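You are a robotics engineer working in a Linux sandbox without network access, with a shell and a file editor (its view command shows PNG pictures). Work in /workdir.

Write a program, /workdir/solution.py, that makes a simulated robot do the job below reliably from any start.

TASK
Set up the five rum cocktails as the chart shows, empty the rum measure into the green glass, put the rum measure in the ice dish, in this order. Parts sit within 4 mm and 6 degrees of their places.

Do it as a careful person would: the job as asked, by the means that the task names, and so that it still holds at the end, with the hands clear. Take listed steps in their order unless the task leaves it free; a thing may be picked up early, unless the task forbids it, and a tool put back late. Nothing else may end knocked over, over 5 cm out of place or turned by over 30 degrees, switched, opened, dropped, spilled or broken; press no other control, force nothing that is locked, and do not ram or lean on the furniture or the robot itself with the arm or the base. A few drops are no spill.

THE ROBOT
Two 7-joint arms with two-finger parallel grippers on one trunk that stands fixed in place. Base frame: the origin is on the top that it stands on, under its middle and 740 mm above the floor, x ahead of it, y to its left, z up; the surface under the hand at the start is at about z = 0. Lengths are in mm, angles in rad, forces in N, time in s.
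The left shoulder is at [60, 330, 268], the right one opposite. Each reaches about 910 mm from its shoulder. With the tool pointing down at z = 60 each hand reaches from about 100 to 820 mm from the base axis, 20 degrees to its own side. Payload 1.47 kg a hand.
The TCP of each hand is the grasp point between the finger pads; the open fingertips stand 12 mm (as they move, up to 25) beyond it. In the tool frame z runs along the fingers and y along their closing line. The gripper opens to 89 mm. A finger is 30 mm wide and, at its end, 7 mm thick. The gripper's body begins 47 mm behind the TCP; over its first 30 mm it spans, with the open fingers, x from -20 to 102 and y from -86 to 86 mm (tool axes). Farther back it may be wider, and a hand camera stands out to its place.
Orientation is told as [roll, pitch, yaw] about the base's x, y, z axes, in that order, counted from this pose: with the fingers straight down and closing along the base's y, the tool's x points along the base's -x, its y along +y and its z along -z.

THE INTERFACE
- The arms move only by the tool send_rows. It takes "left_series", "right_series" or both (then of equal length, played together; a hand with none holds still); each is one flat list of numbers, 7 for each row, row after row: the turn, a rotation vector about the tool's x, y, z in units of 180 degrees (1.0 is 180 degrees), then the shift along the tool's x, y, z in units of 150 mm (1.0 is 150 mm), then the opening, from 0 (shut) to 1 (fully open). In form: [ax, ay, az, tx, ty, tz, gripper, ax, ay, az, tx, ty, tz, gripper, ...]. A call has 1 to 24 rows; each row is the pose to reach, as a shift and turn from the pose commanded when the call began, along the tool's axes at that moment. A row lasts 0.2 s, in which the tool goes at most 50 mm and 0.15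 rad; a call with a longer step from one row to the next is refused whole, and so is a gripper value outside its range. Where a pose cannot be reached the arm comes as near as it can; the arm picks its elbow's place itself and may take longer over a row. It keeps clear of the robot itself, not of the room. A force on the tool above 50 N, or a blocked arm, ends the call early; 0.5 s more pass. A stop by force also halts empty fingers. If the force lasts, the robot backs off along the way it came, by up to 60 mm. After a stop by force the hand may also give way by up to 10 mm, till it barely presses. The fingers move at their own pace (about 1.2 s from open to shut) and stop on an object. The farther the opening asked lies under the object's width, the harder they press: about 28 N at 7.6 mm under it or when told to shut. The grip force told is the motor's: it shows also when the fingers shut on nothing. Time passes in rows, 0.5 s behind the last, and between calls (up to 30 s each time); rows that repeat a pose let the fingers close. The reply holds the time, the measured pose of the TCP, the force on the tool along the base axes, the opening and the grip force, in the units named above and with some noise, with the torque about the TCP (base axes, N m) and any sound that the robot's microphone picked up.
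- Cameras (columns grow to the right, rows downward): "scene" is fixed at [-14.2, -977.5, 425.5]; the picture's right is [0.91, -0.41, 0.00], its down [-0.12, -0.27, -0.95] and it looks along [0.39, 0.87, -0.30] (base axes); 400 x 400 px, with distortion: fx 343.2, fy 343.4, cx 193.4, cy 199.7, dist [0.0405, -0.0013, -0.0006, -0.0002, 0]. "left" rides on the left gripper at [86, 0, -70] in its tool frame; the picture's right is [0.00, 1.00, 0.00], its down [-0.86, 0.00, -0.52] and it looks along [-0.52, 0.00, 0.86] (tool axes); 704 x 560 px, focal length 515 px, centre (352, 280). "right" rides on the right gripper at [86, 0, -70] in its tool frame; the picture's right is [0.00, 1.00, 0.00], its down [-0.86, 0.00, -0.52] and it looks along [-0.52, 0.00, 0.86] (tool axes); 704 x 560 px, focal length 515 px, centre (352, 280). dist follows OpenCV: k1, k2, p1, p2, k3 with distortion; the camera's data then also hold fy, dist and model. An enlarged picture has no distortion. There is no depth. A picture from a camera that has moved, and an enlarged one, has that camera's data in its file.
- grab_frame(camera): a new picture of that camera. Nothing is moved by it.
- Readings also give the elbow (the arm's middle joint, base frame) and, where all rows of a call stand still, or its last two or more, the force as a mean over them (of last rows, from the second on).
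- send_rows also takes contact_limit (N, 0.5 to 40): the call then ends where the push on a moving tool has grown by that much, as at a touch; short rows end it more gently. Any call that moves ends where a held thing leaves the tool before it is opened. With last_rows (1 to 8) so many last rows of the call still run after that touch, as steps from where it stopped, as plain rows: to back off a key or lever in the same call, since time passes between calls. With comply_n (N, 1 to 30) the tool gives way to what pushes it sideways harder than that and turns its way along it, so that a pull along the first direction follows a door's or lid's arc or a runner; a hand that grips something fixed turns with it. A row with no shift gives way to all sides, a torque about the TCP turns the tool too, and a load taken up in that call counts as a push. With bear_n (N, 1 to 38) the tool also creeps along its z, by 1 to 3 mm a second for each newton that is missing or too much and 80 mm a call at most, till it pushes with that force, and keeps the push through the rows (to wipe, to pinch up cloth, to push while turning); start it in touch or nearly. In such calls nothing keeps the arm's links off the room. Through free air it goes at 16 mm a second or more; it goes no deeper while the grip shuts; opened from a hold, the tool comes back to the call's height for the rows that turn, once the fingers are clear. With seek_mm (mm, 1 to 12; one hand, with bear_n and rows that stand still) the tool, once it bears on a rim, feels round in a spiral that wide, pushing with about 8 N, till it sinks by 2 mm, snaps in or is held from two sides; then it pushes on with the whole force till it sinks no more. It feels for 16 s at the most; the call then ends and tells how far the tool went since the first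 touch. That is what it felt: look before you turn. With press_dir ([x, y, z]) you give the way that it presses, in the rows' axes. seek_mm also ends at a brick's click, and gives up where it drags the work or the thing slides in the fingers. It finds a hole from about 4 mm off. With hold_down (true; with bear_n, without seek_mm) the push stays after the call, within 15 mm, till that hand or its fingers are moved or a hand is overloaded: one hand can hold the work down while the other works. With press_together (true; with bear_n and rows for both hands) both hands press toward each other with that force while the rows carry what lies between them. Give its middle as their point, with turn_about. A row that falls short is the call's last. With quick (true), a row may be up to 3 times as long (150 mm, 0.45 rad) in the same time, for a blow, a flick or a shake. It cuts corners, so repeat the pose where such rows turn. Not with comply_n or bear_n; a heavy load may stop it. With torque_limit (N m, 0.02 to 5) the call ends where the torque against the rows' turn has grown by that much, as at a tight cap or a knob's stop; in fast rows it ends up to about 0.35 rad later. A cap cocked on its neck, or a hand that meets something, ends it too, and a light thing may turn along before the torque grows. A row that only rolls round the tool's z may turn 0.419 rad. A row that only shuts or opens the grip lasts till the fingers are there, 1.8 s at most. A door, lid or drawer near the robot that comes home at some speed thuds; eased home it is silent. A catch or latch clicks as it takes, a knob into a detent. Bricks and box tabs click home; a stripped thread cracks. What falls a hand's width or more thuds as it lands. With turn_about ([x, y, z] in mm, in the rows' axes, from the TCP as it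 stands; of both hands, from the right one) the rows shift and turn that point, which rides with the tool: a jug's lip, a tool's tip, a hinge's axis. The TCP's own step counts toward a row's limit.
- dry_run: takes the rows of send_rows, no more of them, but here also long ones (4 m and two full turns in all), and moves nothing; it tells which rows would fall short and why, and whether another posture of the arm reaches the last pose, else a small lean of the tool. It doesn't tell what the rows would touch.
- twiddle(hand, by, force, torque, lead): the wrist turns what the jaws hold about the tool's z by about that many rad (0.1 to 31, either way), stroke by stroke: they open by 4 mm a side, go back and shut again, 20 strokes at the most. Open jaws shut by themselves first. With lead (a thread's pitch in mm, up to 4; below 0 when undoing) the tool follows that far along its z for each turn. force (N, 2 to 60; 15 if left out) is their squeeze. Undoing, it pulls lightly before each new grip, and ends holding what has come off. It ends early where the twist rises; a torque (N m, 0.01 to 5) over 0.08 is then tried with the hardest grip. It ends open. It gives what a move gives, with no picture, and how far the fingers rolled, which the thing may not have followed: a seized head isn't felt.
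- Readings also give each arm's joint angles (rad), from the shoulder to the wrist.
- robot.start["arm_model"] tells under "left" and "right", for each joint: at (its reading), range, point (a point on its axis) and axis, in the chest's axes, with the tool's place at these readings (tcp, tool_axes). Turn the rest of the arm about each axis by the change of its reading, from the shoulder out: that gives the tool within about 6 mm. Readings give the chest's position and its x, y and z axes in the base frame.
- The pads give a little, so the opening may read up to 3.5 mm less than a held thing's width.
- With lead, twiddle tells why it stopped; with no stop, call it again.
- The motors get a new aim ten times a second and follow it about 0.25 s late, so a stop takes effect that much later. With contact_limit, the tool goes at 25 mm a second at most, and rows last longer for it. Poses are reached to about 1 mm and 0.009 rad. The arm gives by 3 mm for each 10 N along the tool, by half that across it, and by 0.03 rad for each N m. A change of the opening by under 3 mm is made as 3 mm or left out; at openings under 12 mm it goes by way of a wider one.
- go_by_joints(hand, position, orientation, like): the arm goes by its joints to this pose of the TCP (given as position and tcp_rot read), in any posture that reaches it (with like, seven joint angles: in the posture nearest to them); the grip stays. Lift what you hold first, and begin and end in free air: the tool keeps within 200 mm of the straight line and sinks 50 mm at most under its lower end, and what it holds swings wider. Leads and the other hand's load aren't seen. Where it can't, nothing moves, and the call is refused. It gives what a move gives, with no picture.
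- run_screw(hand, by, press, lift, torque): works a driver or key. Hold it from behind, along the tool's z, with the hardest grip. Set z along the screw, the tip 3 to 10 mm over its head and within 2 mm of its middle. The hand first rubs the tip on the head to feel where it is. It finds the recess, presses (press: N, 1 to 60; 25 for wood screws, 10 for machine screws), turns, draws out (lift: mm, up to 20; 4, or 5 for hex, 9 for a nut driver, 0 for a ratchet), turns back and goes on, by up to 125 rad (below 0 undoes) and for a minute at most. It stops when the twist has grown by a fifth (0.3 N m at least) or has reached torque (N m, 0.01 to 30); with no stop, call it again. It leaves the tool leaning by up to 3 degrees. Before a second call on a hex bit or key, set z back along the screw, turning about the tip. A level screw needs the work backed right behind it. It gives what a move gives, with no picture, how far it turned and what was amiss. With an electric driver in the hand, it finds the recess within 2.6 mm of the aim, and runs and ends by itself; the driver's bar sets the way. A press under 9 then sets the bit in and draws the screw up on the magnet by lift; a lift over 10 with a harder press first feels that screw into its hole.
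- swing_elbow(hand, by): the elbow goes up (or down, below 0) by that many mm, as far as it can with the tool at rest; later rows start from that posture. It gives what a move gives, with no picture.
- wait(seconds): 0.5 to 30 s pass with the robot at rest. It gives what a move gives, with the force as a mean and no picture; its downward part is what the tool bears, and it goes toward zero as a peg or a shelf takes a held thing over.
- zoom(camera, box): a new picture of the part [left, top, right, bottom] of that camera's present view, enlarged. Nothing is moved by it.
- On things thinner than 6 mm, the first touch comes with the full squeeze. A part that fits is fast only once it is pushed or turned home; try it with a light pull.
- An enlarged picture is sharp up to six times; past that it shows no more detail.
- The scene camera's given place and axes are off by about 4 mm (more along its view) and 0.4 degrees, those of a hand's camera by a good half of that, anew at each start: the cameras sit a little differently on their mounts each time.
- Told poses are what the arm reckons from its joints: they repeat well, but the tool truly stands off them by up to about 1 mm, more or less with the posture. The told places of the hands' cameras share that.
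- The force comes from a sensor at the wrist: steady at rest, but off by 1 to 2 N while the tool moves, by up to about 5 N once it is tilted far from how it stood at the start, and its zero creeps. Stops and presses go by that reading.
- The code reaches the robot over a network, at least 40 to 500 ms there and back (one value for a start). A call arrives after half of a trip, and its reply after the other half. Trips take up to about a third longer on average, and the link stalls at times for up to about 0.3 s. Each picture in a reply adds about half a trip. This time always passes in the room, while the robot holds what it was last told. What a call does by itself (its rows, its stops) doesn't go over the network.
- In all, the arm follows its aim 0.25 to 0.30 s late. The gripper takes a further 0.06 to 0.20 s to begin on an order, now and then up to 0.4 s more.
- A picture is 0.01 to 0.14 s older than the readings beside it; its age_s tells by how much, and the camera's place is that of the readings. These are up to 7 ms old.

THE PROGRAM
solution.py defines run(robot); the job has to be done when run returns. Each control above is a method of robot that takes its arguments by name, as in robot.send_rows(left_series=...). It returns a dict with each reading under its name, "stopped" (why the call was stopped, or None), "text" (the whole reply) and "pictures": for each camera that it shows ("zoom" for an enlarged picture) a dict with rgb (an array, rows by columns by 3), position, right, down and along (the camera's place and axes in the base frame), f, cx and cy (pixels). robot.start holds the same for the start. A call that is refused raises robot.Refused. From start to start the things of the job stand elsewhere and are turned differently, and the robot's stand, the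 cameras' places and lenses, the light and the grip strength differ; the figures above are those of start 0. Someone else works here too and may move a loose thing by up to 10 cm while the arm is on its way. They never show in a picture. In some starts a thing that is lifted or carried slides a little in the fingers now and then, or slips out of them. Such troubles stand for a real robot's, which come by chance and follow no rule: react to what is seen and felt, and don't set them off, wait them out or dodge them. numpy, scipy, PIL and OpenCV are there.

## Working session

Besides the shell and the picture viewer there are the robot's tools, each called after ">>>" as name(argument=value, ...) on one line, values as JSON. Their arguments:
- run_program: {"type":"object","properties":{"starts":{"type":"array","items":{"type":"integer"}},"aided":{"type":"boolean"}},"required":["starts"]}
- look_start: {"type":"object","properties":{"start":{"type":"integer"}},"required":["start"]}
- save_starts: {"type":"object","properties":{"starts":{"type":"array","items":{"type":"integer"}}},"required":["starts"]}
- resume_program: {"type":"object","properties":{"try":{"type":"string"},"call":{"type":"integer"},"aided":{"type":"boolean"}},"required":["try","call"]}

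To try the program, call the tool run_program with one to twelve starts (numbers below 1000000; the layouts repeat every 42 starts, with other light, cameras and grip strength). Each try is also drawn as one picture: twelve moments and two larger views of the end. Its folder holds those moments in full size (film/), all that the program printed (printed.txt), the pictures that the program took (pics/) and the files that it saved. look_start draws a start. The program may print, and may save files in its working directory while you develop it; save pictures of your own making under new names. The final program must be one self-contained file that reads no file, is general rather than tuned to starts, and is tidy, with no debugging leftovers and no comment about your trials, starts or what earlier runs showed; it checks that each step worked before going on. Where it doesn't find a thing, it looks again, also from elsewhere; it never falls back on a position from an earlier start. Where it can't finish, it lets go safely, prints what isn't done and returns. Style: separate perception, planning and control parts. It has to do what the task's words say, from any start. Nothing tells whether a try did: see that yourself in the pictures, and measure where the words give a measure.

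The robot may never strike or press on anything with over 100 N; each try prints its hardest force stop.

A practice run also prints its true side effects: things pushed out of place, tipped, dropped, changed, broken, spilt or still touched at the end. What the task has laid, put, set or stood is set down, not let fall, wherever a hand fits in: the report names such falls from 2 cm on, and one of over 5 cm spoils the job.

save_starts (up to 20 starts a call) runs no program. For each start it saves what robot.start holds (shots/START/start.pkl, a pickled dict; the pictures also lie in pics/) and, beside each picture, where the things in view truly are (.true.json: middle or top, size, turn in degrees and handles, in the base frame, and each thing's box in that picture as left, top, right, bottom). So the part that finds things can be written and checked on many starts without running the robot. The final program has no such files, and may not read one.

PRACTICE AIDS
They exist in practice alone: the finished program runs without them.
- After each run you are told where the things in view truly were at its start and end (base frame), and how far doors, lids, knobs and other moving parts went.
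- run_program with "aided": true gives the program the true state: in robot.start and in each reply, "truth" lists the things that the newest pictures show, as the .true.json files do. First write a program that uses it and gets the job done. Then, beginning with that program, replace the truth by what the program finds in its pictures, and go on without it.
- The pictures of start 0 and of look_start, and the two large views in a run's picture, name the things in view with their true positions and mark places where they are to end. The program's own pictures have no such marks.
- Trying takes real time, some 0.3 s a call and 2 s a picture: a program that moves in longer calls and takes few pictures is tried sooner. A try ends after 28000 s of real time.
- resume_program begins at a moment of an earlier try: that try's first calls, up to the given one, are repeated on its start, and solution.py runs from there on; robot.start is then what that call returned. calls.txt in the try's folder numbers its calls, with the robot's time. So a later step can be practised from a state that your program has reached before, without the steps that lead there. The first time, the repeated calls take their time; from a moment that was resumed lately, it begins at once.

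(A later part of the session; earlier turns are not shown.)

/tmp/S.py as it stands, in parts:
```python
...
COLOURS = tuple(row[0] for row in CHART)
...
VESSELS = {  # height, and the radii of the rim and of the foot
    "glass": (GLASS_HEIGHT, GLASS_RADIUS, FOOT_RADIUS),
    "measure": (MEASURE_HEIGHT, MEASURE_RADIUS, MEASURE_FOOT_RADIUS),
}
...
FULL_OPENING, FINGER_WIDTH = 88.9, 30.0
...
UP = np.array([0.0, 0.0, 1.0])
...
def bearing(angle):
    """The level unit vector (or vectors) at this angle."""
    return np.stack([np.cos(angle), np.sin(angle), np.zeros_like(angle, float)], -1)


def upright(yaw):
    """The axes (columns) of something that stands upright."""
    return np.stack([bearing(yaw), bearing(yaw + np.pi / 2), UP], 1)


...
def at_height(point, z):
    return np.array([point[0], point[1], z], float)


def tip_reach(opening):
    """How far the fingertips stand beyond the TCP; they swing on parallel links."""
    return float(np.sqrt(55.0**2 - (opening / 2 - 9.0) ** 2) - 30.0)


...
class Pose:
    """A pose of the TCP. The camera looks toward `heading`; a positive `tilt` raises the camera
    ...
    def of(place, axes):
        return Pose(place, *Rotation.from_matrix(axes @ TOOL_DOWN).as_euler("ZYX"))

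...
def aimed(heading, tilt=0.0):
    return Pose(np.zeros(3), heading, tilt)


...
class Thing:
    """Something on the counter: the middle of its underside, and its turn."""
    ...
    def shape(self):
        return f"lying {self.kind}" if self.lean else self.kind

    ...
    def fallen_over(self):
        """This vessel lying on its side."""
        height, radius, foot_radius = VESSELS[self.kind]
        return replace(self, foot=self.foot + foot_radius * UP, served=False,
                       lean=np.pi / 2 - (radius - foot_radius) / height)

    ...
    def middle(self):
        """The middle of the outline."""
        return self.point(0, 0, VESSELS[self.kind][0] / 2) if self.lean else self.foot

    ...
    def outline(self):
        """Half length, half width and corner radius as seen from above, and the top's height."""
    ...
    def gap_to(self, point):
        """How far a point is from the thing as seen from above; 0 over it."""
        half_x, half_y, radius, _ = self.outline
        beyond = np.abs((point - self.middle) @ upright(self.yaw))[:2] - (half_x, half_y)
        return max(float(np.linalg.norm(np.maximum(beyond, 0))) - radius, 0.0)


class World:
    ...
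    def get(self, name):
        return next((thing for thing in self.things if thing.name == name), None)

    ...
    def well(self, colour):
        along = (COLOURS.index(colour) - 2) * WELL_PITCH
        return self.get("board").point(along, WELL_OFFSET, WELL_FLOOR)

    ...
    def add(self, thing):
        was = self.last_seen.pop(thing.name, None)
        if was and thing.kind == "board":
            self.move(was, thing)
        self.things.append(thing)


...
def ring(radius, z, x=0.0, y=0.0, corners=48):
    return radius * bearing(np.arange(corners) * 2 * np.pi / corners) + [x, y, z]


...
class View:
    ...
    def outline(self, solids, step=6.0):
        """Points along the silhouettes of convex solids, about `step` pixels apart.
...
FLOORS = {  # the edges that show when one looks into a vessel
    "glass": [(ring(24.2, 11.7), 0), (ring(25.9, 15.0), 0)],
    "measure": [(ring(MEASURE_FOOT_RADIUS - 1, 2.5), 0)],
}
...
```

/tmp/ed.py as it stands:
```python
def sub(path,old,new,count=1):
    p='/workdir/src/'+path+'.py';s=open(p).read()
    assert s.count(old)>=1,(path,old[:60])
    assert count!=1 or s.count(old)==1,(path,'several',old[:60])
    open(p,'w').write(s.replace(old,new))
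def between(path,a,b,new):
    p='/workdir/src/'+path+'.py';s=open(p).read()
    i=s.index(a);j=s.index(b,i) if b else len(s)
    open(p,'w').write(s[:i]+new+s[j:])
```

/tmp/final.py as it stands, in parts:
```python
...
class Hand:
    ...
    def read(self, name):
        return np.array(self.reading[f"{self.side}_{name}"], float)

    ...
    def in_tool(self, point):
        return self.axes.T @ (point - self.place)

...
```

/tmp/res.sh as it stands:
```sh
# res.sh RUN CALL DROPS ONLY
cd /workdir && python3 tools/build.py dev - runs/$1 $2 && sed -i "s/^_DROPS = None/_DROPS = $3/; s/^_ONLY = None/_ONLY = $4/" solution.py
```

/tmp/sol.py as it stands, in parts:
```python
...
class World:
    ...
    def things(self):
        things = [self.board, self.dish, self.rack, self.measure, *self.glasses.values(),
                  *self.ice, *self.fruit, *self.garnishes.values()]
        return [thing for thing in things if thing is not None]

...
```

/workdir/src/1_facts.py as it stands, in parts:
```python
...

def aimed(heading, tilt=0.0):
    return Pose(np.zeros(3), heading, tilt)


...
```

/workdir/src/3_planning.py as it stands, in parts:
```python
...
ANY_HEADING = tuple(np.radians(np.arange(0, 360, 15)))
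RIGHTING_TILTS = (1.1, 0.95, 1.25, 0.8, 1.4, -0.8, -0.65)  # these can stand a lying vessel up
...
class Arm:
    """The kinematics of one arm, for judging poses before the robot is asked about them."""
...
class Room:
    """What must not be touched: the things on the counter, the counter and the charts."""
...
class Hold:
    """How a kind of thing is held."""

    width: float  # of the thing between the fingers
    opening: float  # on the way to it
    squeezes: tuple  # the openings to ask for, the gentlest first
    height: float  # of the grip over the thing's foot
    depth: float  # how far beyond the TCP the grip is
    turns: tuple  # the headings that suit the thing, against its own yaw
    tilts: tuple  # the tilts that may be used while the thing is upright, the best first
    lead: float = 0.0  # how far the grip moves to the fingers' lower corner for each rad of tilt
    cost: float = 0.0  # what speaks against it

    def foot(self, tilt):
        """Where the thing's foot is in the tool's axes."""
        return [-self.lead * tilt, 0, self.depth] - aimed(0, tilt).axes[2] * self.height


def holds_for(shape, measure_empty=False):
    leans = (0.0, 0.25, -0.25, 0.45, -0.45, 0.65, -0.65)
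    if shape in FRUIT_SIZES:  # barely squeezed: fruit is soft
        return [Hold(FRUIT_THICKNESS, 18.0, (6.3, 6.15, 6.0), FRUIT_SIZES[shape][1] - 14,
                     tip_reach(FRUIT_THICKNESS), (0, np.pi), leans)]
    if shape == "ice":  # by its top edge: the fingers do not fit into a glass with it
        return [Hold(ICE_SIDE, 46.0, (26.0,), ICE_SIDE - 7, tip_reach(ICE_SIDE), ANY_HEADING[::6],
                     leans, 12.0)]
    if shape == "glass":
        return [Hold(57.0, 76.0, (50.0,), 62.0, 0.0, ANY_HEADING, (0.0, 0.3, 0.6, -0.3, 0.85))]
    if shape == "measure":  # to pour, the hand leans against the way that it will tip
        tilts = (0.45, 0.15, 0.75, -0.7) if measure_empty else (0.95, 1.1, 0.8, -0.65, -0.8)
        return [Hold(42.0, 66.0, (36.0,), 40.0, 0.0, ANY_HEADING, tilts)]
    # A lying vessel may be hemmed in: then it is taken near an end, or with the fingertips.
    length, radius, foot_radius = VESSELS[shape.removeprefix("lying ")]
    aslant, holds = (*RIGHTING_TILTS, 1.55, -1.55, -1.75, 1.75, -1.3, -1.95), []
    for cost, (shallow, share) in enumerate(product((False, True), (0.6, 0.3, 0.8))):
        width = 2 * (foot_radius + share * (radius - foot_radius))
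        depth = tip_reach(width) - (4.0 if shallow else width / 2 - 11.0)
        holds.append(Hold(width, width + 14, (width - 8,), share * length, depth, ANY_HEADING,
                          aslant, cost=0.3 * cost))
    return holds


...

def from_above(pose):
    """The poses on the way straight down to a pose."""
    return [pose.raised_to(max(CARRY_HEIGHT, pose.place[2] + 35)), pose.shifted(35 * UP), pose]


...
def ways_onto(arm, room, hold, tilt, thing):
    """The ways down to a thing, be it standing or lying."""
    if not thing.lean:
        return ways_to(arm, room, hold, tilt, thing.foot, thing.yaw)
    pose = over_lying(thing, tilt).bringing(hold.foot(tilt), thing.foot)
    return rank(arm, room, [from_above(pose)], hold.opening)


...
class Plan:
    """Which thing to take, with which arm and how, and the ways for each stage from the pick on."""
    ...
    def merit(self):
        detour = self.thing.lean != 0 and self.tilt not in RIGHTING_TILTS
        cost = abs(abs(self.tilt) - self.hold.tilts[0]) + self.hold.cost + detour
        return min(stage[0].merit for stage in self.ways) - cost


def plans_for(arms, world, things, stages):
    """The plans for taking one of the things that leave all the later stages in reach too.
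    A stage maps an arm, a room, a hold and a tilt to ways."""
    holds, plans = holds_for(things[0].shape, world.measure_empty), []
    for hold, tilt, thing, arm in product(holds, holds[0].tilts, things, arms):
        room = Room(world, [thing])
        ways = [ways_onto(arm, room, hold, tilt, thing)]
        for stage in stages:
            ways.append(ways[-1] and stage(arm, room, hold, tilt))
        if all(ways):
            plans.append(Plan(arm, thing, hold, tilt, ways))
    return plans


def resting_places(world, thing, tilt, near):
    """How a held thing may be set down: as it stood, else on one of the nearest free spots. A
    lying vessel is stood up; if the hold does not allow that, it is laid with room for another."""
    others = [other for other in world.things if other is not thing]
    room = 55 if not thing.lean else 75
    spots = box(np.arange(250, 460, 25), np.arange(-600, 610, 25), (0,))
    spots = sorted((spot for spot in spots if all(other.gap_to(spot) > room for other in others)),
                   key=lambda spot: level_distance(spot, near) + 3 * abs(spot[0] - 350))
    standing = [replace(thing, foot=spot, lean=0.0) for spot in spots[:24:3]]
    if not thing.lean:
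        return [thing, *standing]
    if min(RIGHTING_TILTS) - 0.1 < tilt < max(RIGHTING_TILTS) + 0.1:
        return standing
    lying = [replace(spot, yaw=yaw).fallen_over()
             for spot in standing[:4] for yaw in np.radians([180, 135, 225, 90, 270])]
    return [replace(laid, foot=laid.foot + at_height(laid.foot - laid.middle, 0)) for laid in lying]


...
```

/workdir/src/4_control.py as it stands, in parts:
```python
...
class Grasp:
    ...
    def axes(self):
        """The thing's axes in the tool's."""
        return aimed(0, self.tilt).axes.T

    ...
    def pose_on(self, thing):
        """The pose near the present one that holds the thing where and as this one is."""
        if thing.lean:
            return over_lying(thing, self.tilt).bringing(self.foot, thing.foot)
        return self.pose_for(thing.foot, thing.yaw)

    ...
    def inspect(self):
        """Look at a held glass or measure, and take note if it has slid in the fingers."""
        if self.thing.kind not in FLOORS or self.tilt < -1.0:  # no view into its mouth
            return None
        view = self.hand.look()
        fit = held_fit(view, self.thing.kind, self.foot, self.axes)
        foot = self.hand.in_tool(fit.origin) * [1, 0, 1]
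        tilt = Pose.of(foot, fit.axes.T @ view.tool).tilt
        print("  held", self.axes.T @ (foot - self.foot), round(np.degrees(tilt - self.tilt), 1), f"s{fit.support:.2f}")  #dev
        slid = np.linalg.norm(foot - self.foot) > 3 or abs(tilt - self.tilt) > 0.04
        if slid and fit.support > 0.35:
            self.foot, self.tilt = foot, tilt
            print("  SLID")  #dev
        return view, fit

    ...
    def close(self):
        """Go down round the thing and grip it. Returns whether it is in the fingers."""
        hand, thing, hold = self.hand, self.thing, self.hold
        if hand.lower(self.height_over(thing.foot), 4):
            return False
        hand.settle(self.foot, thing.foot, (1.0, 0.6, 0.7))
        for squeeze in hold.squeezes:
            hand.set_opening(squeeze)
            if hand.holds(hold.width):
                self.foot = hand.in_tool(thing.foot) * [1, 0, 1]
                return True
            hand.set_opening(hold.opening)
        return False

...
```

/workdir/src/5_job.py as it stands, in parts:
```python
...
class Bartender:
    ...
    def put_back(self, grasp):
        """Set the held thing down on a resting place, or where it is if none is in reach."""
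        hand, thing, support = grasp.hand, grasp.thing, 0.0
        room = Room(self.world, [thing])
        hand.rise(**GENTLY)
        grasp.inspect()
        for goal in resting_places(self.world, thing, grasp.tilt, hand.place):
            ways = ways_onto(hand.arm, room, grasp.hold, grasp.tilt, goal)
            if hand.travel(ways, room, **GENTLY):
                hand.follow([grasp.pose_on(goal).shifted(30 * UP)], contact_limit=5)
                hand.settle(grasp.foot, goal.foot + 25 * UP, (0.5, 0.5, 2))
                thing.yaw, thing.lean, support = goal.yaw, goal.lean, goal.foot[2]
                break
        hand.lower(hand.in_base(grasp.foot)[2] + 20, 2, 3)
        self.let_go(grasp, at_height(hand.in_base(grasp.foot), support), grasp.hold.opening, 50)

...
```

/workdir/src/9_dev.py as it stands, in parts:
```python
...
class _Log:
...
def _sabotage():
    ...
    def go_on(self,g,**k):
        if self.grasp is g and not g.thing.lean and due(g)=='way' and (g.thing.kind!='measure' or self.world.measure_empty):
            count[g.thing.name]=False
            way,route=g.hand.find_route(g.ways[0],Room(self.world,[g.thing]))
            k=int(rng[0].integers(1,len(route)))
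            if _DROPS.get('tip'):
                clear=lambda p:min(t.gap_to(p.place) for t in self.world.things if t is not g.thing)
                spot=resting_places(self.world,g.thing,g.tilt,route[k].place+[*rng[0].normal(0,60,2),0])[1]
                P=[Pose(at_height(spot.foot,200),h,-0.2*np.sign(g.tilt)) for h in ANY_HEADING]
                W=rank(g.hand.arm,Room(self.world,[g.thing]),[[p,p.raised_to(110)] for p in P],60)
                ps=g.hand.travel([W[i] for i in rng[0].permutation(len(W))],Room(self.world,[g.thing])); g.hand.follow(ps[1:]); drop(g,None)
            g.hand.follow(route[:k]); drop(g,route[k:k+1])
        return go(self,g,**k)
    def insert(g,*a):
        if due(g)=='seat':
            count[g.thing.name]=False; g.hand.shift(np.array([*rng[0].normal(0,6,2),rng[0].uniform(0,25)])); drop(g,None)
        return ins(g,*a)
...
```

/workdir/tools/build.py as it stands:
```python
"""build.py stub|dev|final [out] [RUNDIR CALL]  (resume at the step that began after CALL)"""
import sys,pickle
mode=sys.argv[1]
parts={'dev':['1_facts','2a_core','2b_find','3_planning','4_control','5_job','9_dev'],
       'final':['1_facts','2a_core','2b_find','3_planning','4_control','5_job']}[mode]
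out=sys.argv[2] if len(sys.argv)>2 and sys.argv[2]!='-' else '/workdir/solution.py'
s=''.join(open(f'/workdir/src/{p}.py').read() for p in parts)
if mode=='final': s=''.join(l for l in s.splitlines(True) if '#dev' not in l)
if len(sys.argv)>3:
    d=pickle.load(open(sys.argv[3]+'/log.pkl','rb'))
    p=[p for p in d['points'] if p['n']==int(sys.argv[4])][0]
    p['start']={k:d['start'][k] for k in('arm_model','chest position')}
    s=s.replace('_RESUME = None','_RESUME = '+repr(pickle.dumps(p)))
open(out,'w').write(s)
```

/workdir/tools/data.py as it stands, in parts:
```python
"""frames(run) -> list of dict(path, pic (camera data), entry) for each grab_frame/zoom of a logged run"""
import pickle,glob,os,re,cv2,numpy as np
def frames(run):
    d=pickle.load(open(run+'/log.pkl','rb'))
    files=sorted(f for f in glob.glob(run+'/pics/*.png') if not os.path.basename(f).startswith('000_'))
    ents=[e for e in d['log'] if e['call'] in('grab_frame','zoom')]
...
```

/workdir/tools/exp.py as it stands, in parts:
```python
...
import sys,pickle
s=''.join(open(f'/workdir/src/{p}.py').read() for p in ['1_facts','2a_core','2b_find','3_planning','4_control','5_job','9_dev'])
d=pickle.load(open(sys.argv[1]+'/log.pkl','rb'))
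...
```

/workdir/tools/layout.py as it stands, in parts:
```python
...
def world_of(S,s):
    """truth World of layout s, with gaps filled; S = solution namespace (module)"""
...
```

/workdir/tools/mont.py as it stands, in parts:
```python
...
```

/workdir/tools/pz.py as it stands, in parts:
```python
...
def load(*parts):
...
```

View /tmp/o.png

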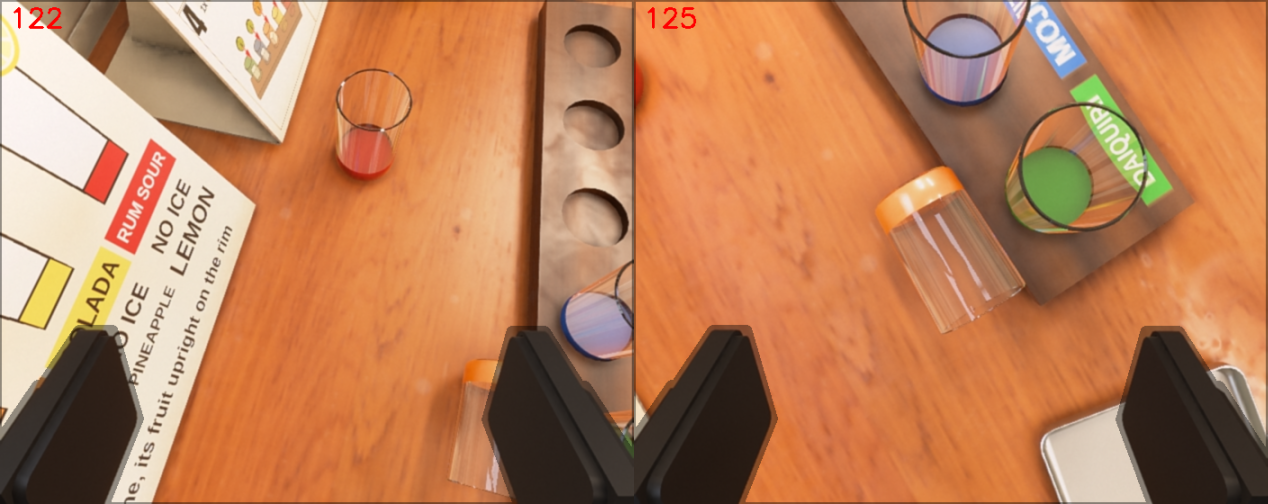

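```bash
cd /workdir && cp -r src src_bak7 && python3 - <<'E'
import sys; sys.path.insert(0,'/tmp')
from ed import *
sub('1_facts','''def aimed(heading, tilt=0.0):
    return Pose(np.zeros(3), heading, tilt)
''','''def aimed(heading, tilt=0.0, roll=0.0):
    return Pose(np.zeros(3), heading, tilt, roll)
''')
between('3_planning','''    cost: float = 0.0  # what speaks against it
''','''

def holds_for''','''    cost: float = 0.0  # what speaks against it
    roll: float = 0.0  # a quarter turn for a vessel that is held by its two ends
    spin: float = 0.0  # of the hand about the axis of a lying vessel

    def axes(self, tilt):
        """The thing's axes in the tool's."""
        return aimed(0, tilt, self.roll).axes.T

    def foot(self, tilt):
        """Where the thing's foot is in the tool's axes."""
        return [-self.lead * tilt, 0, self.depth] - self.axes(tilt) @ (self.height * UP)

    def can_stand(self, tilt):
        """Whether a vessel that is held so can be set down upright."""
        return not self.roll and min(RIGHTING_TILTS) - 0.1 < tilt < max(RIGHTING_TILTS) + 0.1

    def over_lying(self, thing, tilt):
        """The aim of a hand on a lying vessel that has this tilt once the vessel is upright."""
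        on_upright = aimed(self.spin + np.pi * (tilt > 0), tilt, self.roll)
        return Pose.of(thing.foot, thing.axes @ on_upright.axes)
''')
between('3_planning','''    # A lying vessel may be hemmed in''','''def from_above''','''    return holds_for_lying(*VESSELS[shape.removeprefix("lying ")])


def holds_for_lying(length, radius, foot_radius):
    """A lying vessel may be hemmed in: then it is taken near an end, with the fingertips only,
    or by its two ends."""
    aslant, holds = (*RIGHTING_TILTS, 1.55, -1.55, -1.75, 1.75, -1.3, -1.95), []
    for cost, (shallow, share) in enumerate(product((False, True), (0.6, 0.3, 0.8))):
        width = 2 * (foot_radius + share * (radius - foot_radius))
        depth = tip_reach(width) - (4.0 if shallow else width / 2 - 11.0)
        holds.append(Hold(width, width + 14, (width - 8,), share * length, depth, ANY_HEADING,
                          aslant, cost=0.3 * cost))
    for roll, spin in product((np.pi / 2, -np.pi / 2), (0, 0.3, -0.3, 0.6, -0.6)):
        holds.append(Hold(length, min(length + 14, FULL_OPENING), (length - 8,), length / 2,
                          tip_reach(length) + 3, (), (0.0,), cost=1 + abs(spin),
                          roll=roll, spin=spin - roll))
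    return holds


''')
sub('3_planning','pose = over_lying(thing, tilt).bringing','pose = hold.over_lying(thing, tilt).bringing')
sub('3_planning','detour = self.thing.lean != 0 and self.tilt not in RIGHTING_TILTS','detour = self.thing.lean != 0 and not self.hold.can_stand(self.tilt)')
between('3_planning','''    holds, plans = holds_for(things[0]''','''    return plans
''','''    holds, plans = holds_for(things[0].shape, world.measure_empty), []
    grips = [(hold, tilt) for hold in holds for tilt in hold.tilts]
    for (hold, tilt), thing, arm in product(grips, things, arms):
        room = Room(world, [thing])
        ways = [ways_onto(arm, room, hold, tilt, thing)]
        for stage in stages:
            ways.append(ways[-1] and stage(arm, room, hold, tilt))
        if all(ways):
            plans.append(Plan(arm, thing, hold, tilt, ways))
''')
sub('3_planning','def resting_places(world, thing, tilt, near):','def resting_places(world, thing, can_stand, near):')
sub('3_planning','''    if min(RIGHTING_TILTS) - 0.1 < tilt < max(RIGHTING_TILTS) + 0.1:
        return standing
''','''    if can_stand:
        return standing
''')
sub('4_control','return aimed(0, self.tilt).axes.T','return self.hold.axes(self.tilt)')
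sub('4_control','return over_lying(thing, self.tilt)','return self.hold.over_lying(thing, self.tilt)')
sub('4_control','''        if self.thing.kind not in FLOORS or self.tilt < -1.0:  # no view into its mouth
            return None
''','''        if self.thing.kind not in FLOORS or self.tilt < -1.0 or self.hold.roll:
            return None  # there is no view into a mouth
''')
sub('4_control','''                self.foot = hand.in_tool(thing.foot) * [1, 0, 1]
''','''                self.foot[[0, 2]] = hand.in_tool(thing.foot)[[0, 2]]
''')
sub('5_job','''        for goal in resting_places(self.world, thing, grasp.tilt, hand.place):
''','''        for goal in resting_places(self.world, thing, grasp.hold.can_stand(grasp.tilt), hand.place):
''')
sub('9_dev','resting_places(self.world,g.thing,g.tilt,','resting_places(self.world,g.thing,True,')
E
cat > /tmp/ly.py <<'E'
import sys,types,pickle,numpy as np,time
sys.path.insert(0,'/workdir/tools')
from layout import world_of
from dataclasses import replace
def mod(d):
    S=types.ModuleType('S'+d);sys.modules[S.__name__]=S
    exec(''.join(open(f'/workdir/{d}/{p}.py').read() for p in('1_facts','2a_core','2b_find','3_planning')),S.__dict__);return S
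S=mod('src')
C={k:sorted(v)[0] for k,v in pickle.load(open('/tmp/charts.pkl','rb')).items()}
OK=[s for s in range(42) if s not in(1,19,22,25,27,29,34,35,37)]
def case(i):
    rng=np.random.default_rng(i);s=OK[rng.integers(len(OK))];w=world_of(S,s);k=rng.integers(5)
    for c in S.COLOURS[:k]: g=w.get(c+' glass');g.foot=w.well(c);g.served=True
    g=w.get(S.COLOURS[k]+' glass');w.things.remove(g)
    cf=min([C[q][0] for q in C if q[0]==s] or [645])-96.5
    def blocked(p,r):
        if p[0]>cf-r*0.7 or min(np.hypot(p[0]-60,abs(p[1])-330)-60,np.hypot(p[0],p[1])-50)<r: return True
        return any(t.gap_to(p)<(r if t.outline[3]>r else np.sqrt(r*r-(r-t.outline[3])**2)) for t in w.things)
    def hit(a,b): return [blocked(a+(b-a)*f,25.5+3.5*f) if 0.1<f<0.9 else any(blocked(a+(b-a)*f+o*np.cross([0,0,1],(b-a)/82),2) for o in(-22,0,22)) for f in(0,.2,.35,.5,.65,.8,1)]
    for _ in range(200):
        p=S.at_height(g.foot+rng.uniform(0,1)*(w.well(g.colour)-g.foot)+rng.normal(0,40,3),0);y=rng.uniform(0,6.283)
        a=p-41*S.bearing(y);b=p+41*S.bearing(y)
        if not any(hit(a,b)): break
    d=rng.choice([-1,1]);turned=0
    for _ in range(int(rng.uniform(0,250))):
        u=(b-a)/82;n=d*np.cross([0,0,1],u)
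        for da,db in((.93,1.07),(0,1),(1,0)):
            a2,b2=a+n*da,b+n*db;m=(a2+b2)/2;u2=(b2-a2)/np.linalg.norm(b2-a2);a2,b2=m-41*u2,m+41*u2
            if not any(hit(a2,b2)) and (da*db or turned<30): a,b=a2,b2;turned+=not da*db;break
        else: break
    t=S.Thing('glass',a,np.arctan2(*(b-a)[[1,0]]),g.colour).fallen_over();w.add(t)
    return s,w,t
if __name__=='__main__':
  for i in range(int(sys.argv[1]),int(sys.argv[2])):
    s,w,t=case(i)
    st=pickle.load(open(f'/workdir/shots/{s}/start.pkl','rb'))
    arms=[S.Arm(st['arm_model'][k],np.array(st['chest position'])) for k in('left','right')]
    P=S.plans_for(arms,w,[t],[]);p=P and max(P,key=lambda p:p.merit)
    print(i,s,t.middle[:2].round(),round(np.degrees(t.yaw)),'side',sum(not q.hold.roll for q in P),'ends',sum(bool(q.hold.roll) for q in P),*(('E' if p.hold.roll else 'S',p.tilt,round(p.hold.cost,1),round(p.merit,2)) if p else ('NONE',)),flush=True)
E
(OMP_NUM_THREADS=1 timeout 540 python3 /tmp/ly.py 0 100 > /tmp/c0.txt 2>&1 &) ; OMP_NUM_THREADS=1 timeout 540 python3 /tmp/ly.py 100 200 > /tmp/c1.txt 2>&1; sleep 15; cat /tmp/c0.txt /tmp/c1.txt > /tmp/c.txt; wc -l /tmp/c.txt; grep -c " E " /tmp/c.txt; grep "side 0\|NONE\|Error" /tmp/c.txt
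```

```text
200 /tmp/c.txt
42
7 40 [ 514. -333.] 103 side 0 ends 1 E 0.0 1 -0.28
9 14 [477.  47.] -76 side 0 ends 8 E 0.0 1 0.06
14 5 [ 509. -357.] -83 side 0 ends 1 E 0.0 1 -0.36
15 39 [505. -33.] 108 side 0 ends 6 E 0.0 1 -0.11
20 38 [376. 305.] 24 side 0 ends 8 E 0.0 1 0.05
38 9 [457. 171.] 18 side 0 ends 8 E 0.0 1 -0.56
46 17 [ 67. 232.] 34 side 0 ends 1 E 0.0 1.6 -1.8
47 4 [ 516. -199.] -79 side 0 ends 4 E 0.0 1.3 -0.17
56 13 [ 524. -186.] 90 side 0 ends 4 E 0.0 1.3 -0.15
61 14 [420. 351.] -2 side 0 ends 14 E 0.0 1 -0.06
73 33 [ 381. -149.] 39 side 0 ends 11 E 0.0 1 0.47
75 24 [525. 228.] -90 side 0 ends 4 E 0.0 1 -0.32
83 30 [517. 294.] 90 side 0 ends 1 E 0.0 1.6 -0.65
85 28 [373. 168.] 47 side 0 ends 10 E 0.0 1 0.31
87 23 [445. -38.] 15 side 0 ends 14 E 0.0 1 0.2
95 15 [525.  27.] 90 side 0 ends 8 E 0.0 1 0.13
116 8 [288. -47.] 112 side 0 ends 12 E 0.0 1 0.25
167 31 [ 478. -272.] -93 side 0 ends 0 NONE
173 33 [ 519. -291.] -98 side 0 ends 3 E 0.0 1 -0.2
184 12 [ 519. -181.] 96 side 0 ends 4 E 0.0 1.3 -0.17
185 10 [505. 211.] 73 side 0 ends 5 E 0.0 1.3 -0.23
186 0 [366.  50.] -12 side 0 ends 12 E 0.0 1 0.26
```

```bash
cd /workdir && bash /tmp/res.sh 045_start98 183 "{'seed':0}" "['place_glass','stand_clear']" && grep -n "^_DROPS\|^_ONLY" solution.py
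```

```text
2238:_DROPS = {'seed':0}
2239:_ONLY = ['place_glass','stand_clear']
```

>>> resume_program(try="045_start98", call=183, aided=true)

```text
start 98: the program ran to its end; ended at 1593 s after 786 calls; force stops 0; side effects: none; picture: runs/046_start98/film.png
truly, at the start (base frame, mm): tasting board middle [221.0, -42.0, 11.0], turned -86.0 degrees; green glass middle [435.0, -195.0, 41.0], turned 107.0 degrees; ice block middle [221.0, 383.0, 20.0], turned -108.0 degrees; lime wheel middle [250.0, -385.0, 27.0], turned -68.0 degrees; blue glass middle [351.0, 169.0, 41.0], turned 77.0 degrees; ice block middle [211.0, 324.0, 20.0], turned -101.0 degrees; orange glass middle [449.0, 42.0, 41.0], turned 159.0 degrees; ice block middle [280.0, 373.0, 20.0], turned -94.0 degrees; orange wheel middle [313.0, -360.0, 33.0], turned -68.0 degrees; yellow glass middle [427.0, -290.0, 41.0], turned 85.0 degrees; pineapple wedge middle [218.0, -398.0, 27.0], turned -68.0 degrees; red glass middle [431.0, -60.0, 41.0], turned -156.0 degrees; lemon wheel middle [282.0, -372.0, 30.0], turned -68.0 degrees; rum measure middle [418.0, 414.0, 28.0], turned -85.0 degrees; dish top [246.0, 349.0, 4.0], turned -99.0 degrees; leaflet middle [608.0, -261.0, 133.0], turned -89.0 degrees
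truly, at the end (base frame, mm): tasting board middle [221.0, -42.0, 11.0], turned -86.0 degrees; green glass middle [220.0, 143.0, 54.0], turned 16.0 degrees; ice block middle [221.0, 383.0, 20.0], turned -108.0 degrees; lime wheel middle [250.0, -385.0, 27.0], turned -68.0 degrees; blue glass middle [227.0, 50.0, 54.0], turned 77.0 degrees; ice block middle [211.0, 324.0, 20.0], turned -101.0 degrees; lime wheel middle [187.0, -410.0, 27.0], turned -68.0 degrees; orange glass middle [350.0, 150.0, 27.0], turned -103.0 degrees; ice block middle [280.0, 373.0, 20.0], turned -94.0 degrees; orange wheel middle [313.0, -360.0, 33.0], turned -68.0 degrees; yellow glass middle [240.0, -133.0, 54.0], turned -49.0 degrees; pineapple wedge middle [218.0, -398.0, 27.0], turned -68.0 degrees; red glass middle [246.0, -225.0, 54.0], turned 174.0 degrees; lemon wheel middle [282.0, -372.0, 30.0], turned -68.0 degrees; rum measure middle [418.0, 414.0, 28.0], turned -85.0 degrees; dish top [246.0, 349.0, 4.0], turned -99.0 degrees
[219] Trouble: the fingers do not get hold of the orange glass.
[308] Trouble: the orange glass is still on its side.
[375] Trouble: the orange glass is still on its side.
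[969] Not done: put the orange glass on the board; put ice into the green glass; put ice into the blue glass; put ice into the orange glass; put the lime on the green glass; put the lime on the blue g
```

```bash
cd /workdir && grep -v "cand\|ice peaks\|unmoved\|found\|on top\|real\|lying \[" runs/046_start98/log.txt | cut -c1-150 | head -70
```

```text
[183] == place_glass orange
[189] plan right 0.0 0.26
[193]   stands out 0.89
[193]   loc orange glass [ 1.09 -0.58 -1.07] 1.0 s0.36 m0.42 v1.00
[195]   stands out 0.84
[195]   loc orange glass [-0.3  -0.38  0.02] -1.9 s0.45 m0.48 v1.00
[209]   stands out 0.84
[209]   loc orange glass [-0.93  2.03 -0.43] -0.5 s0.43 m0.39 v1.00
[211] plan right -0.8 1.12
[215]   stands out 0.94
[215]   loc orange glass [ 0.06 -0.01 -1.59] 0.6 s0.49 m0.35 v1.00
[217]   stands out 0.93
[217]   loc orange glass [-0.42  0.19  1.73] 0.3 s0.42 m0.39 v0.78
[219] Trouble: the fingers do not get hold of the orange glass.
[239]   stands out 0.97
[239]   loc orange glass [-1.58 -0.29 -1.17] 0.4 s0.46 m0.37 v1.00
[244] plan right -1.55 0.92
[248]   stands out 0.86
[248]   loc orange glass [ 0.05 -1.22 -2.52] -0.4 s0.47 m0.56 v1.00
[250]   stands out 0.94
[250]   loc orange glass [ 0.3   0.28 -0.39] 0.2 s0.46 m0.62 v1.00
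[264]   stands out 0.94
[264]   loc orange glass [-1.3  -0.24 -2.58] 0.2 s0.42 m0.62 v1.00
[266] plan right -1.55 0.92
[270]   stands out 0.89
[270]   loc orange glass [ 1.41  0.61 -2.49] -0.1 s0.49 m0.51 v1.00
[272]   stands out 0.95
[272]   loc orange glass [ 0.06 -0.35 -0.21] -0.1 s0.44 m0.58 v1.00
[286]   stands out 0.94
[286]   loc orange glass [-0.03 -2.94 -0.37] 0.3 s0.38 m0.62 v1.00
[288] plan right -1.55 0.92
[292]   stands out 0.86
[292]   loc orange glass [-0.32  0.08 -2.48] 0.0 s0.48 m0.56 v1.00
[294]   stands out 0.99
[294]   loc orange glass [ 0.6   0.23 -0.27] 0.1 s0.44 m0.59 v1.00
[308]   stands out 0.92
[308]   loc orange glass [1.   0.07 2.11] 0.7 s0.50 m0.61 v1.00
[308] Trouble: the orange glass is still on its side.
[310] plan right -1.55 0.92
[314]   stands out 0.89
[314]   loc orange glass [-1.78  0.1  -2.36] -0.0 s0.48 m0.57 v1.00
[316]   stands out 0.96
[316]   loc orange glass [-0.18 -0.67 -1.56] -0.1 s0.44 m0.62 v1.00
[329]   stands out 0.96
[329]   loc orange glass [ 0.74 -1.74  0.14] 1.2 s0.41 m0.58 v1.00
[331] plan right -1.55 0.92
[335]   stands out 0.83
[335]   loc orange glass [-0.5  -0.43 -2.5 ] -0.1 s0.50 m0.55 v1.00
[337]   stands out 0.97
[337]   loc orange glass [-0.3   0.07 -1.39] 0.2 s0.42 m0.60 v1.00
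[354]   stands out 0.96
[354]   loc orange glass [-1.33 -2.56 -3.02] 0.6 s0.41 m0.61 v1.00
[356] plan right -1.55 0.92
[360]   stands out 0.86
[360]   loc orange glass [ 1.58 -0.01 -2.33] 0.3 s0.47 m0.52 v1.00
[362]   stands out 1.0
[362]   loc orange glass [ 0.28 -0.18 -0.31] 0.1 s0.40 m0.60 v1.00
[375]   stands out 0.97
[375]   loc orange glass [ 1.09 -0.03  1.63] 0.3 s0.50 m0.59 v1.00
[375] Trouble: the orange glass is still on its side.
[377] plan right -1.55 0.92
[381]   stands out 0.89
[381]   loc orange glass [-1.71 -0.4  -2.79] -0.2 s0.47 m0.55 v1.00
[383]   stands out 0.92
[383]   loc orange glass [-0.38 -0.31 -2.24] 0.2 s0.46 m0.60 v1.00
[396]   stands out 0.91
[396]   loc orange glass [-2.1   0.83 -0.31] 0.6 s0.33 m0.61 v1.00
[398] plan right -1.55 0.92
[402]   stands out 0.89
[402]   loc orange glass [ 0.72 -0.13 -2.36] 0.1 s0.48 m0.56 v1.00
```

```bash
cd /workdir && python3 - <<'E'
import pickle,numpy as np,sys
sys.path.insert(0,'tools')
from pz import *
np.set_printoptions(precision=1,suppress=True)
S=load('1_facts','2a_core','2b_find','3_planning')
d=pickle.load(open('runs/046_start98/log.pkl','rb'))
arm=S.Arm(d['start']['arm_model']['right'],np.array(d['start']['chest position']))
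for e in d['log']:
    if 193<=e['n']<=221 and 'right_position' in e:
        t=[(x['name'][0],x['centre'],x['yaw']) for x in e.get('truth') or [] if x['name'] in('orange glass','green glass')]
        print(e['n'],[s[0] for s in e['stack']][-5:-1],np.array(e['right_position']),np.round(e['right_tcp_rot'],2),np.array(e['right_contact_force']),e['right_width'],e['right_finger_force'],(e.get('stopped') or '')[:18],t)
        if e['n']==219:
            from scipy.spatial.transform import Rotation as R
            ax=R.from_euler('xyz',e['right_tcp_rot']).as_matrix()@S.TOOL_DOWN;p=np.array(e['right_position'])
            for g in((220,143),(227,50)):
                rim=S.ring(29,95,*g);T=(rim-p)@ax;print('   rim in tool',T[np.argsort(-T[:,0])[:5]].tolist().__repr__()[:0],T[np.argsort(-T[:,0])[:5]])
E
```

```text
194 ['stand_up', 'take', 'grip', 'follow'] [289.7 143.7  84.5] [-0.  -0.  -3.1] [0.5 0.  0. ] 88.8 0.2  [('g', [220.0, 143.0, 54.0], 17.0), ('o', [291.0, 143.0, 27.0], 177.0)]
196 ['stand_up', 'take', 'grip', 'follow'] [290.7 143.5  85. ] [-0.1 -0.   3.1] [0.6 0.2 0. ] 88.8 0.0  [('g', [220.0, 143.0, 54.0], 17.0), ('o', [291.0, 143.0, 27.0], 177.0)]
197 ['close', 'lower', 'shift', 'follow'] [291.7 143.2  44.7] [-0.1 -0.   3.1] [ 0.6 -0.1  0.1] 88.8 0.0  [('g', [220.0, 143.0, 54.0], 17.0), ('o', [291.0, 143.0, 27.0], 177.0)]
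198 ['take', 'grip', 'close', 'settle'] [290.8 142.6  45. ] [-0.1 -0.   3.1] [ 0.6 -0.1  0.1] 88.8 0.0  [('g', [220.0, 143.0, 54.0], 17.0), ('o', [291.0, 143.0, 27.0], 177.0)]
199 ['take', 'grip', 'close', 'set_opening'] [290.8 142.6  45.1] [-0.  -0.   3.1] [0.5 0.1 0. ] 82.0 27.4  [('g', [220.0, 143.0, 54.0], 17.0), ('o', [292.0, 144.0, 27.0], 176.0)]
200 ['stand_up', 'take', 'shift', 'follow'] [290.8 143.1  63.2] [-0.  -0.   3.1] [ 0.3 -0.1 -1.5] 82.0 27.1  [('g', [220.0, 143.0, 54.0], 17.0), ('o', [292.0, 144.0, 45.0], 176.0)]
201 ['stand_up', 'take', 'rise', 'follow'] [291.1 142.  190.3] [-0.  -0.   3.1] [ 0.6  0.  -1.7] 82.0 27.7  [('g', [220.0, 143.0, 54.0], 17.0), ('o', [292.0, 144.0, 173.0], 176.0)]
203 ['stand_up', 'put_back', 'travel', 'follow'] [351.  151.6 189.7] [-0.   0.  -1.6] [ 0.5 -0.1 -1.4] 82.0 27.5  [('g', [220.0, 143.0, 54.0], 17.0), ('o', [350.0, 154.0, 172.0], -94.0)]
204 ['place_glass', 'stand_up', 'put_back', 'follow'] [350.6 150.4  74.8] [-0.   0.  -1.6] [ 0.4 -0.3 -1.5] 82.0 27.8  [('g', [220.0, 143.0, 54.0], 17.0), ('o', [349.0, 153.0, 57.0], -94.0)]
205 ['place_glass', 'stand_up', 'put_back', 'settle'] [350.5 149.7  70.1] [-0.   0.  -1.6] [ 0.4 -0.2 -1.5] 82.0 27.2  [('g', [220.0, 143.0, 54.0], 17.0), ('o', [349.0, 152.0, 53.0], -94.0)]
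206 ['put_back', 'lower', 'shift', 'follow'] [351.6 149.5  44.7] [-0.   0.  -1.6] [ 0.4  0.3 -0.2] 82.0 27.3 stopped in row 11  [('g', [220.0, 143.0, 54.0], 17.0), ('o', [350.0, 152.0, 27.0], -94.0)]
207 ['stand_up', 'put_back', 'let_go', 'set_opening'] [351.6 149.5  44.7] [-0.   0.  -1.6] [ 0.4 -0.2  0.3] 88.8 0.0  [('g', [220.0, 143.0, 54.0], 17.0), ('o', [350.0, 153.0, 28.0], -94.0)]
208 ['put_back', 'let_go', 'shift', 'follow'] [350.6 150.1  95.2] [-0.   0.  -1.6] [ 0.5 -0.2 -0.1] 88.8 0.0  [('g', [220.0, 143.0, 54.0], 17.0), ('o', [350.0, 153.0, 28.0], -94.0)]
210 ['make_ready', 'get_ready', 'rise', 'follow'] [350.6 149.8 190.1] [-0.   0.  -1.6] [ 0.6 -0.1 -0.3] 88.8 0.0  [('g', [220.0, 143.0, 54.0], 17.0), ('o', [350.0, 153.0, 28.0], -94.0)]
212 ['stand_up', 'take', 'grip', 'set_opening'] [350.7 149.8 190. ] [-0.   0.  -1.6] [ 0.4 -0.2 -0.3] 66.9 0.0  [('g', [220.0, 143.0, 54.0], 17.0), ('o', [350.0, 153.0, 28.0], -94.0)]
214 ['go_on', 'go_on', 'travel', 'follow'] [362.3 153.5 190. ] [-0.   0.7  3.1] [ 0.8 -0.3  0. ] 66.9 0.1  [('g', [220.0, 143.0, 54.0], 17.0), ('o', [350.0, 153.0, 28.0], -94.0)]
216 ['stand_up', 'take', 'grip', 'follow'] [361.8 153.4  93.7] [-0.   0.7  3.1] [ 0.5 -0.3 -0.4] 66.9 0.0  [('g', [220.0, 143.0, 54.0], 17.0), ('o', [350.0, 153.0, 28.0], -94.0)]
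218 ['stand_up', 'take', 'grip', 'follow'] [361.7 153.4  94. ] [-0.   0.7 -3.1] [ 0.6 -0.2 -0.1] 66.9 0.1  [('g', [220.0, 143.0, 54.0], 17.0), ('o', [350.0, 153.0, 28.0], -94.0)]
219 ['close', 'lower', 'shift', 'follow'] [361.  153.5  53.7] [-0.   0.7 -3.1] [ 1.1 -0.4 -0.2] 66.9 0.1 stopped in row 13  [('g', [220.0, 143.0, 54.0], 16.0), ('o', [350.0, 153.0, 28.0], -94.0)]
   rim in tool  [[ -56.     9.2 -105.6]
 [ -56.1    5.4 -105.7]
 [ -56.2   13.  -105.8]
 [ -56.7    1.7 -106.1]
 [ -56.7   16.7 -106.3]]
   rim in tool  [[ -51.2  102.3 -101.8]
 [ -51.4   98.5 -101.9]
 [ -51.4  106.1 -102. ]
 [ -51.9   94.8 -102.4]
 [ -52.   109.8 -102.5]]
220 ['attempt', 'recover', 'rise', 'follow'] [361.4 152.9 190.1] [-0.   0.7 -3.1] [ 0.7 -0.1 -0.1] 66.9 0.0  [('g', [220.0, 143.0, 54.0], 16.0), ('o', [350.0, 153.0, 28.0], -94.0)]
```

```bash
cd /workdir && cat > /tmp/near.py <<'E'
import pickle,numpy as np,sys,glob
sys.path.insert(0,'/workdir/tools')
from pz import *
from scipy.spatial.transform import Rotation as R
np.set_printoptions(precision=0,suppress=True)
S=load('1_facts','2a_core','2b_find','3_planning')
rows=[]
for f in sorted(glob.glob('/workdir/runs/0[234]*/log.pkl')):
    try:d=pickle.load(open(f,'rb'))
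    except Exception: continue
    G={}
    for e in d['log']:
        for x in e.get('truth') or []:
            if x['name'].endswith('glass') and 'centre' in x: G[x['name']]=x
        if e['call']!='send_rows': continue
        side='left' if 'left_series' in e['kw'] else 'right'
        p=np.array(e[side+'_position'])
        if p[2]>150: continue
        ax=R.from_euler('xyz',e[side+'_tcp_rot']).as_matrix()@S.TOOL_DOWN
        seen={x['name'] for x in e.get('truth') or []}
        for n,x in G.items():
            if x.get('tilt',0)>5 or not(n in seen or abs(x['centre'][2]-54)<1): continue
            T=(S.ring(29,x['centre'][2]+41,*x['centre'][:2])-p)@ax
            T=T[(T[:,2]<-70)&(T[:,2]>-220)&(np.abs(T[:,1])<45)]
            if len(T):
                t=T[np.argmin(np.hypot(T[:,0],np.maximum(np.abs(T[:,1])-20,0)))]
                rows.append((np.hypot(t[0],max(abs(t[1])-20,0)),t,f.split('/')[3],e['n'],n,bool(e.get('stopped')),[s[0] for s in e['stack']][-5:-2]))
rows.sort(key=lambda r:r[0]);done=set()
for r in rows:
    k=(r[2],r[4],r[3]//10)
    if k in done: continue
    done.add(k);print(round(r[0]),*r[1:])
    if len(done)>22: break
E
python3 /tmp/near.py; python3 - <<'E'
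import cv2,glob
F=sorted(glob.glob('/workdir/runs/046_start98/film/*'));print(F)
E
```

```text
40 [ -35.  -38. -143.] 044_start61 220 green glass False ['close', 'lower', 'shift']
45 [ -39.   42. -144.] 033_start31 94 yellow glass True ['put_back', 'lower', 'shift']
46 [ -46.   22. -127.] 033_start34 282 yellow glass False ['take', 'grip', 'close']
56 [ -56.    9. -106.] 046_start98 219 green glass True ['close', 'lower', 'shift']
65 [ 61.  44. -98.] 038_start37 328 red glass False ['close', 'lower', 'shift']
65 [ 61.  43. -98.] 038_start37 330 red glass False ['take', 'grip', 'close']
70 [ -70.    9. -191.] 044_start61 220 blue glass False ['close', 'lower', 'shift']
70 [ -67.  -41. -191.] 043_start53 424 orange glass False ['take', 'grip', 'close']
71 [-71.   5. -81.] 046_start98 534 green glass False ['take', 'grip', 'close']
71 [ -69.  -39. -191.] 026_start11 464 orange glass False ['attempt', 'add_rum', 'take']
72 [  71.  -32. -134.] 044_start60 335 yellow glass False ['take', 'grip', 'close']
75 [-75.   8. -82.] 046_start98 541 green glass True ['put_back', 'lower', 'shift']
77 [ -74.  -41. -113.] 044_start61 219 green glass False ['add_rum', 'take', 'grip']
78 [ 74.  44. -87.] 032_start27 75 yellow glass False ['take', 'grip', 'close']
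82 [  79.   44. -105.] 033_start32 166 blue glass False ['close', 'lower', 'shift']
83 [ -83.   16. -116.] 038_start36 314 red glass False ['close', 'lower', 'shift']
83 [ -80.  -45. -154.] 033_start24 451 green glass False ['add_rum', 'bring', 'move_to']
84 [ -84.   15. -115.] 045_start78 341 red glass False ['close', 'lower', 'shift']
88 [-88.  21. -81.] 033_start34 278 yellow glass False ['stand_up', 'take', 'grip']
89 [ -86.  -43. -163.] 033_start34 282 red glass False ['take', 'grip', 'close']
90 [-90.  -8. -72.] 045_start86 476 blue glass False ['attempt', 'add_rum', 'pour']
91 [-91.  -7. -73.] 041_start44 466 blue glass False ['attempt', 'add_rum', 'pour']
92 [ 89.  44. -94.] 033_start31 85 yellow glass False ['take', 'grip', 'close']
['/workdir/runs/046_start98/film/00_0s.png', '/workdir/runs/046_start98/film/01_71s.png', '/workdir/runs/046_start98/film/02_106s.png', '/workdir/runs/046_start98/film/03_169s.png', '/workdir/runs/046_start98/film/04_268s.png', '/workdir/runs/046_start98/film/05_370s.png', '/workdir/runs/046_start98/film/06_578s.png', '/workdir/runs/046_start98/film/07_755s.png', '/workdir/runs/046_start98/film/08_936s.png', '/workdir/runs/046_start98/film/09_1150s.png', '/workdir/runs/046_start98/film/10_1348s.png', '/workdir/runs/046_start98/film/11_1593s.png']
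```

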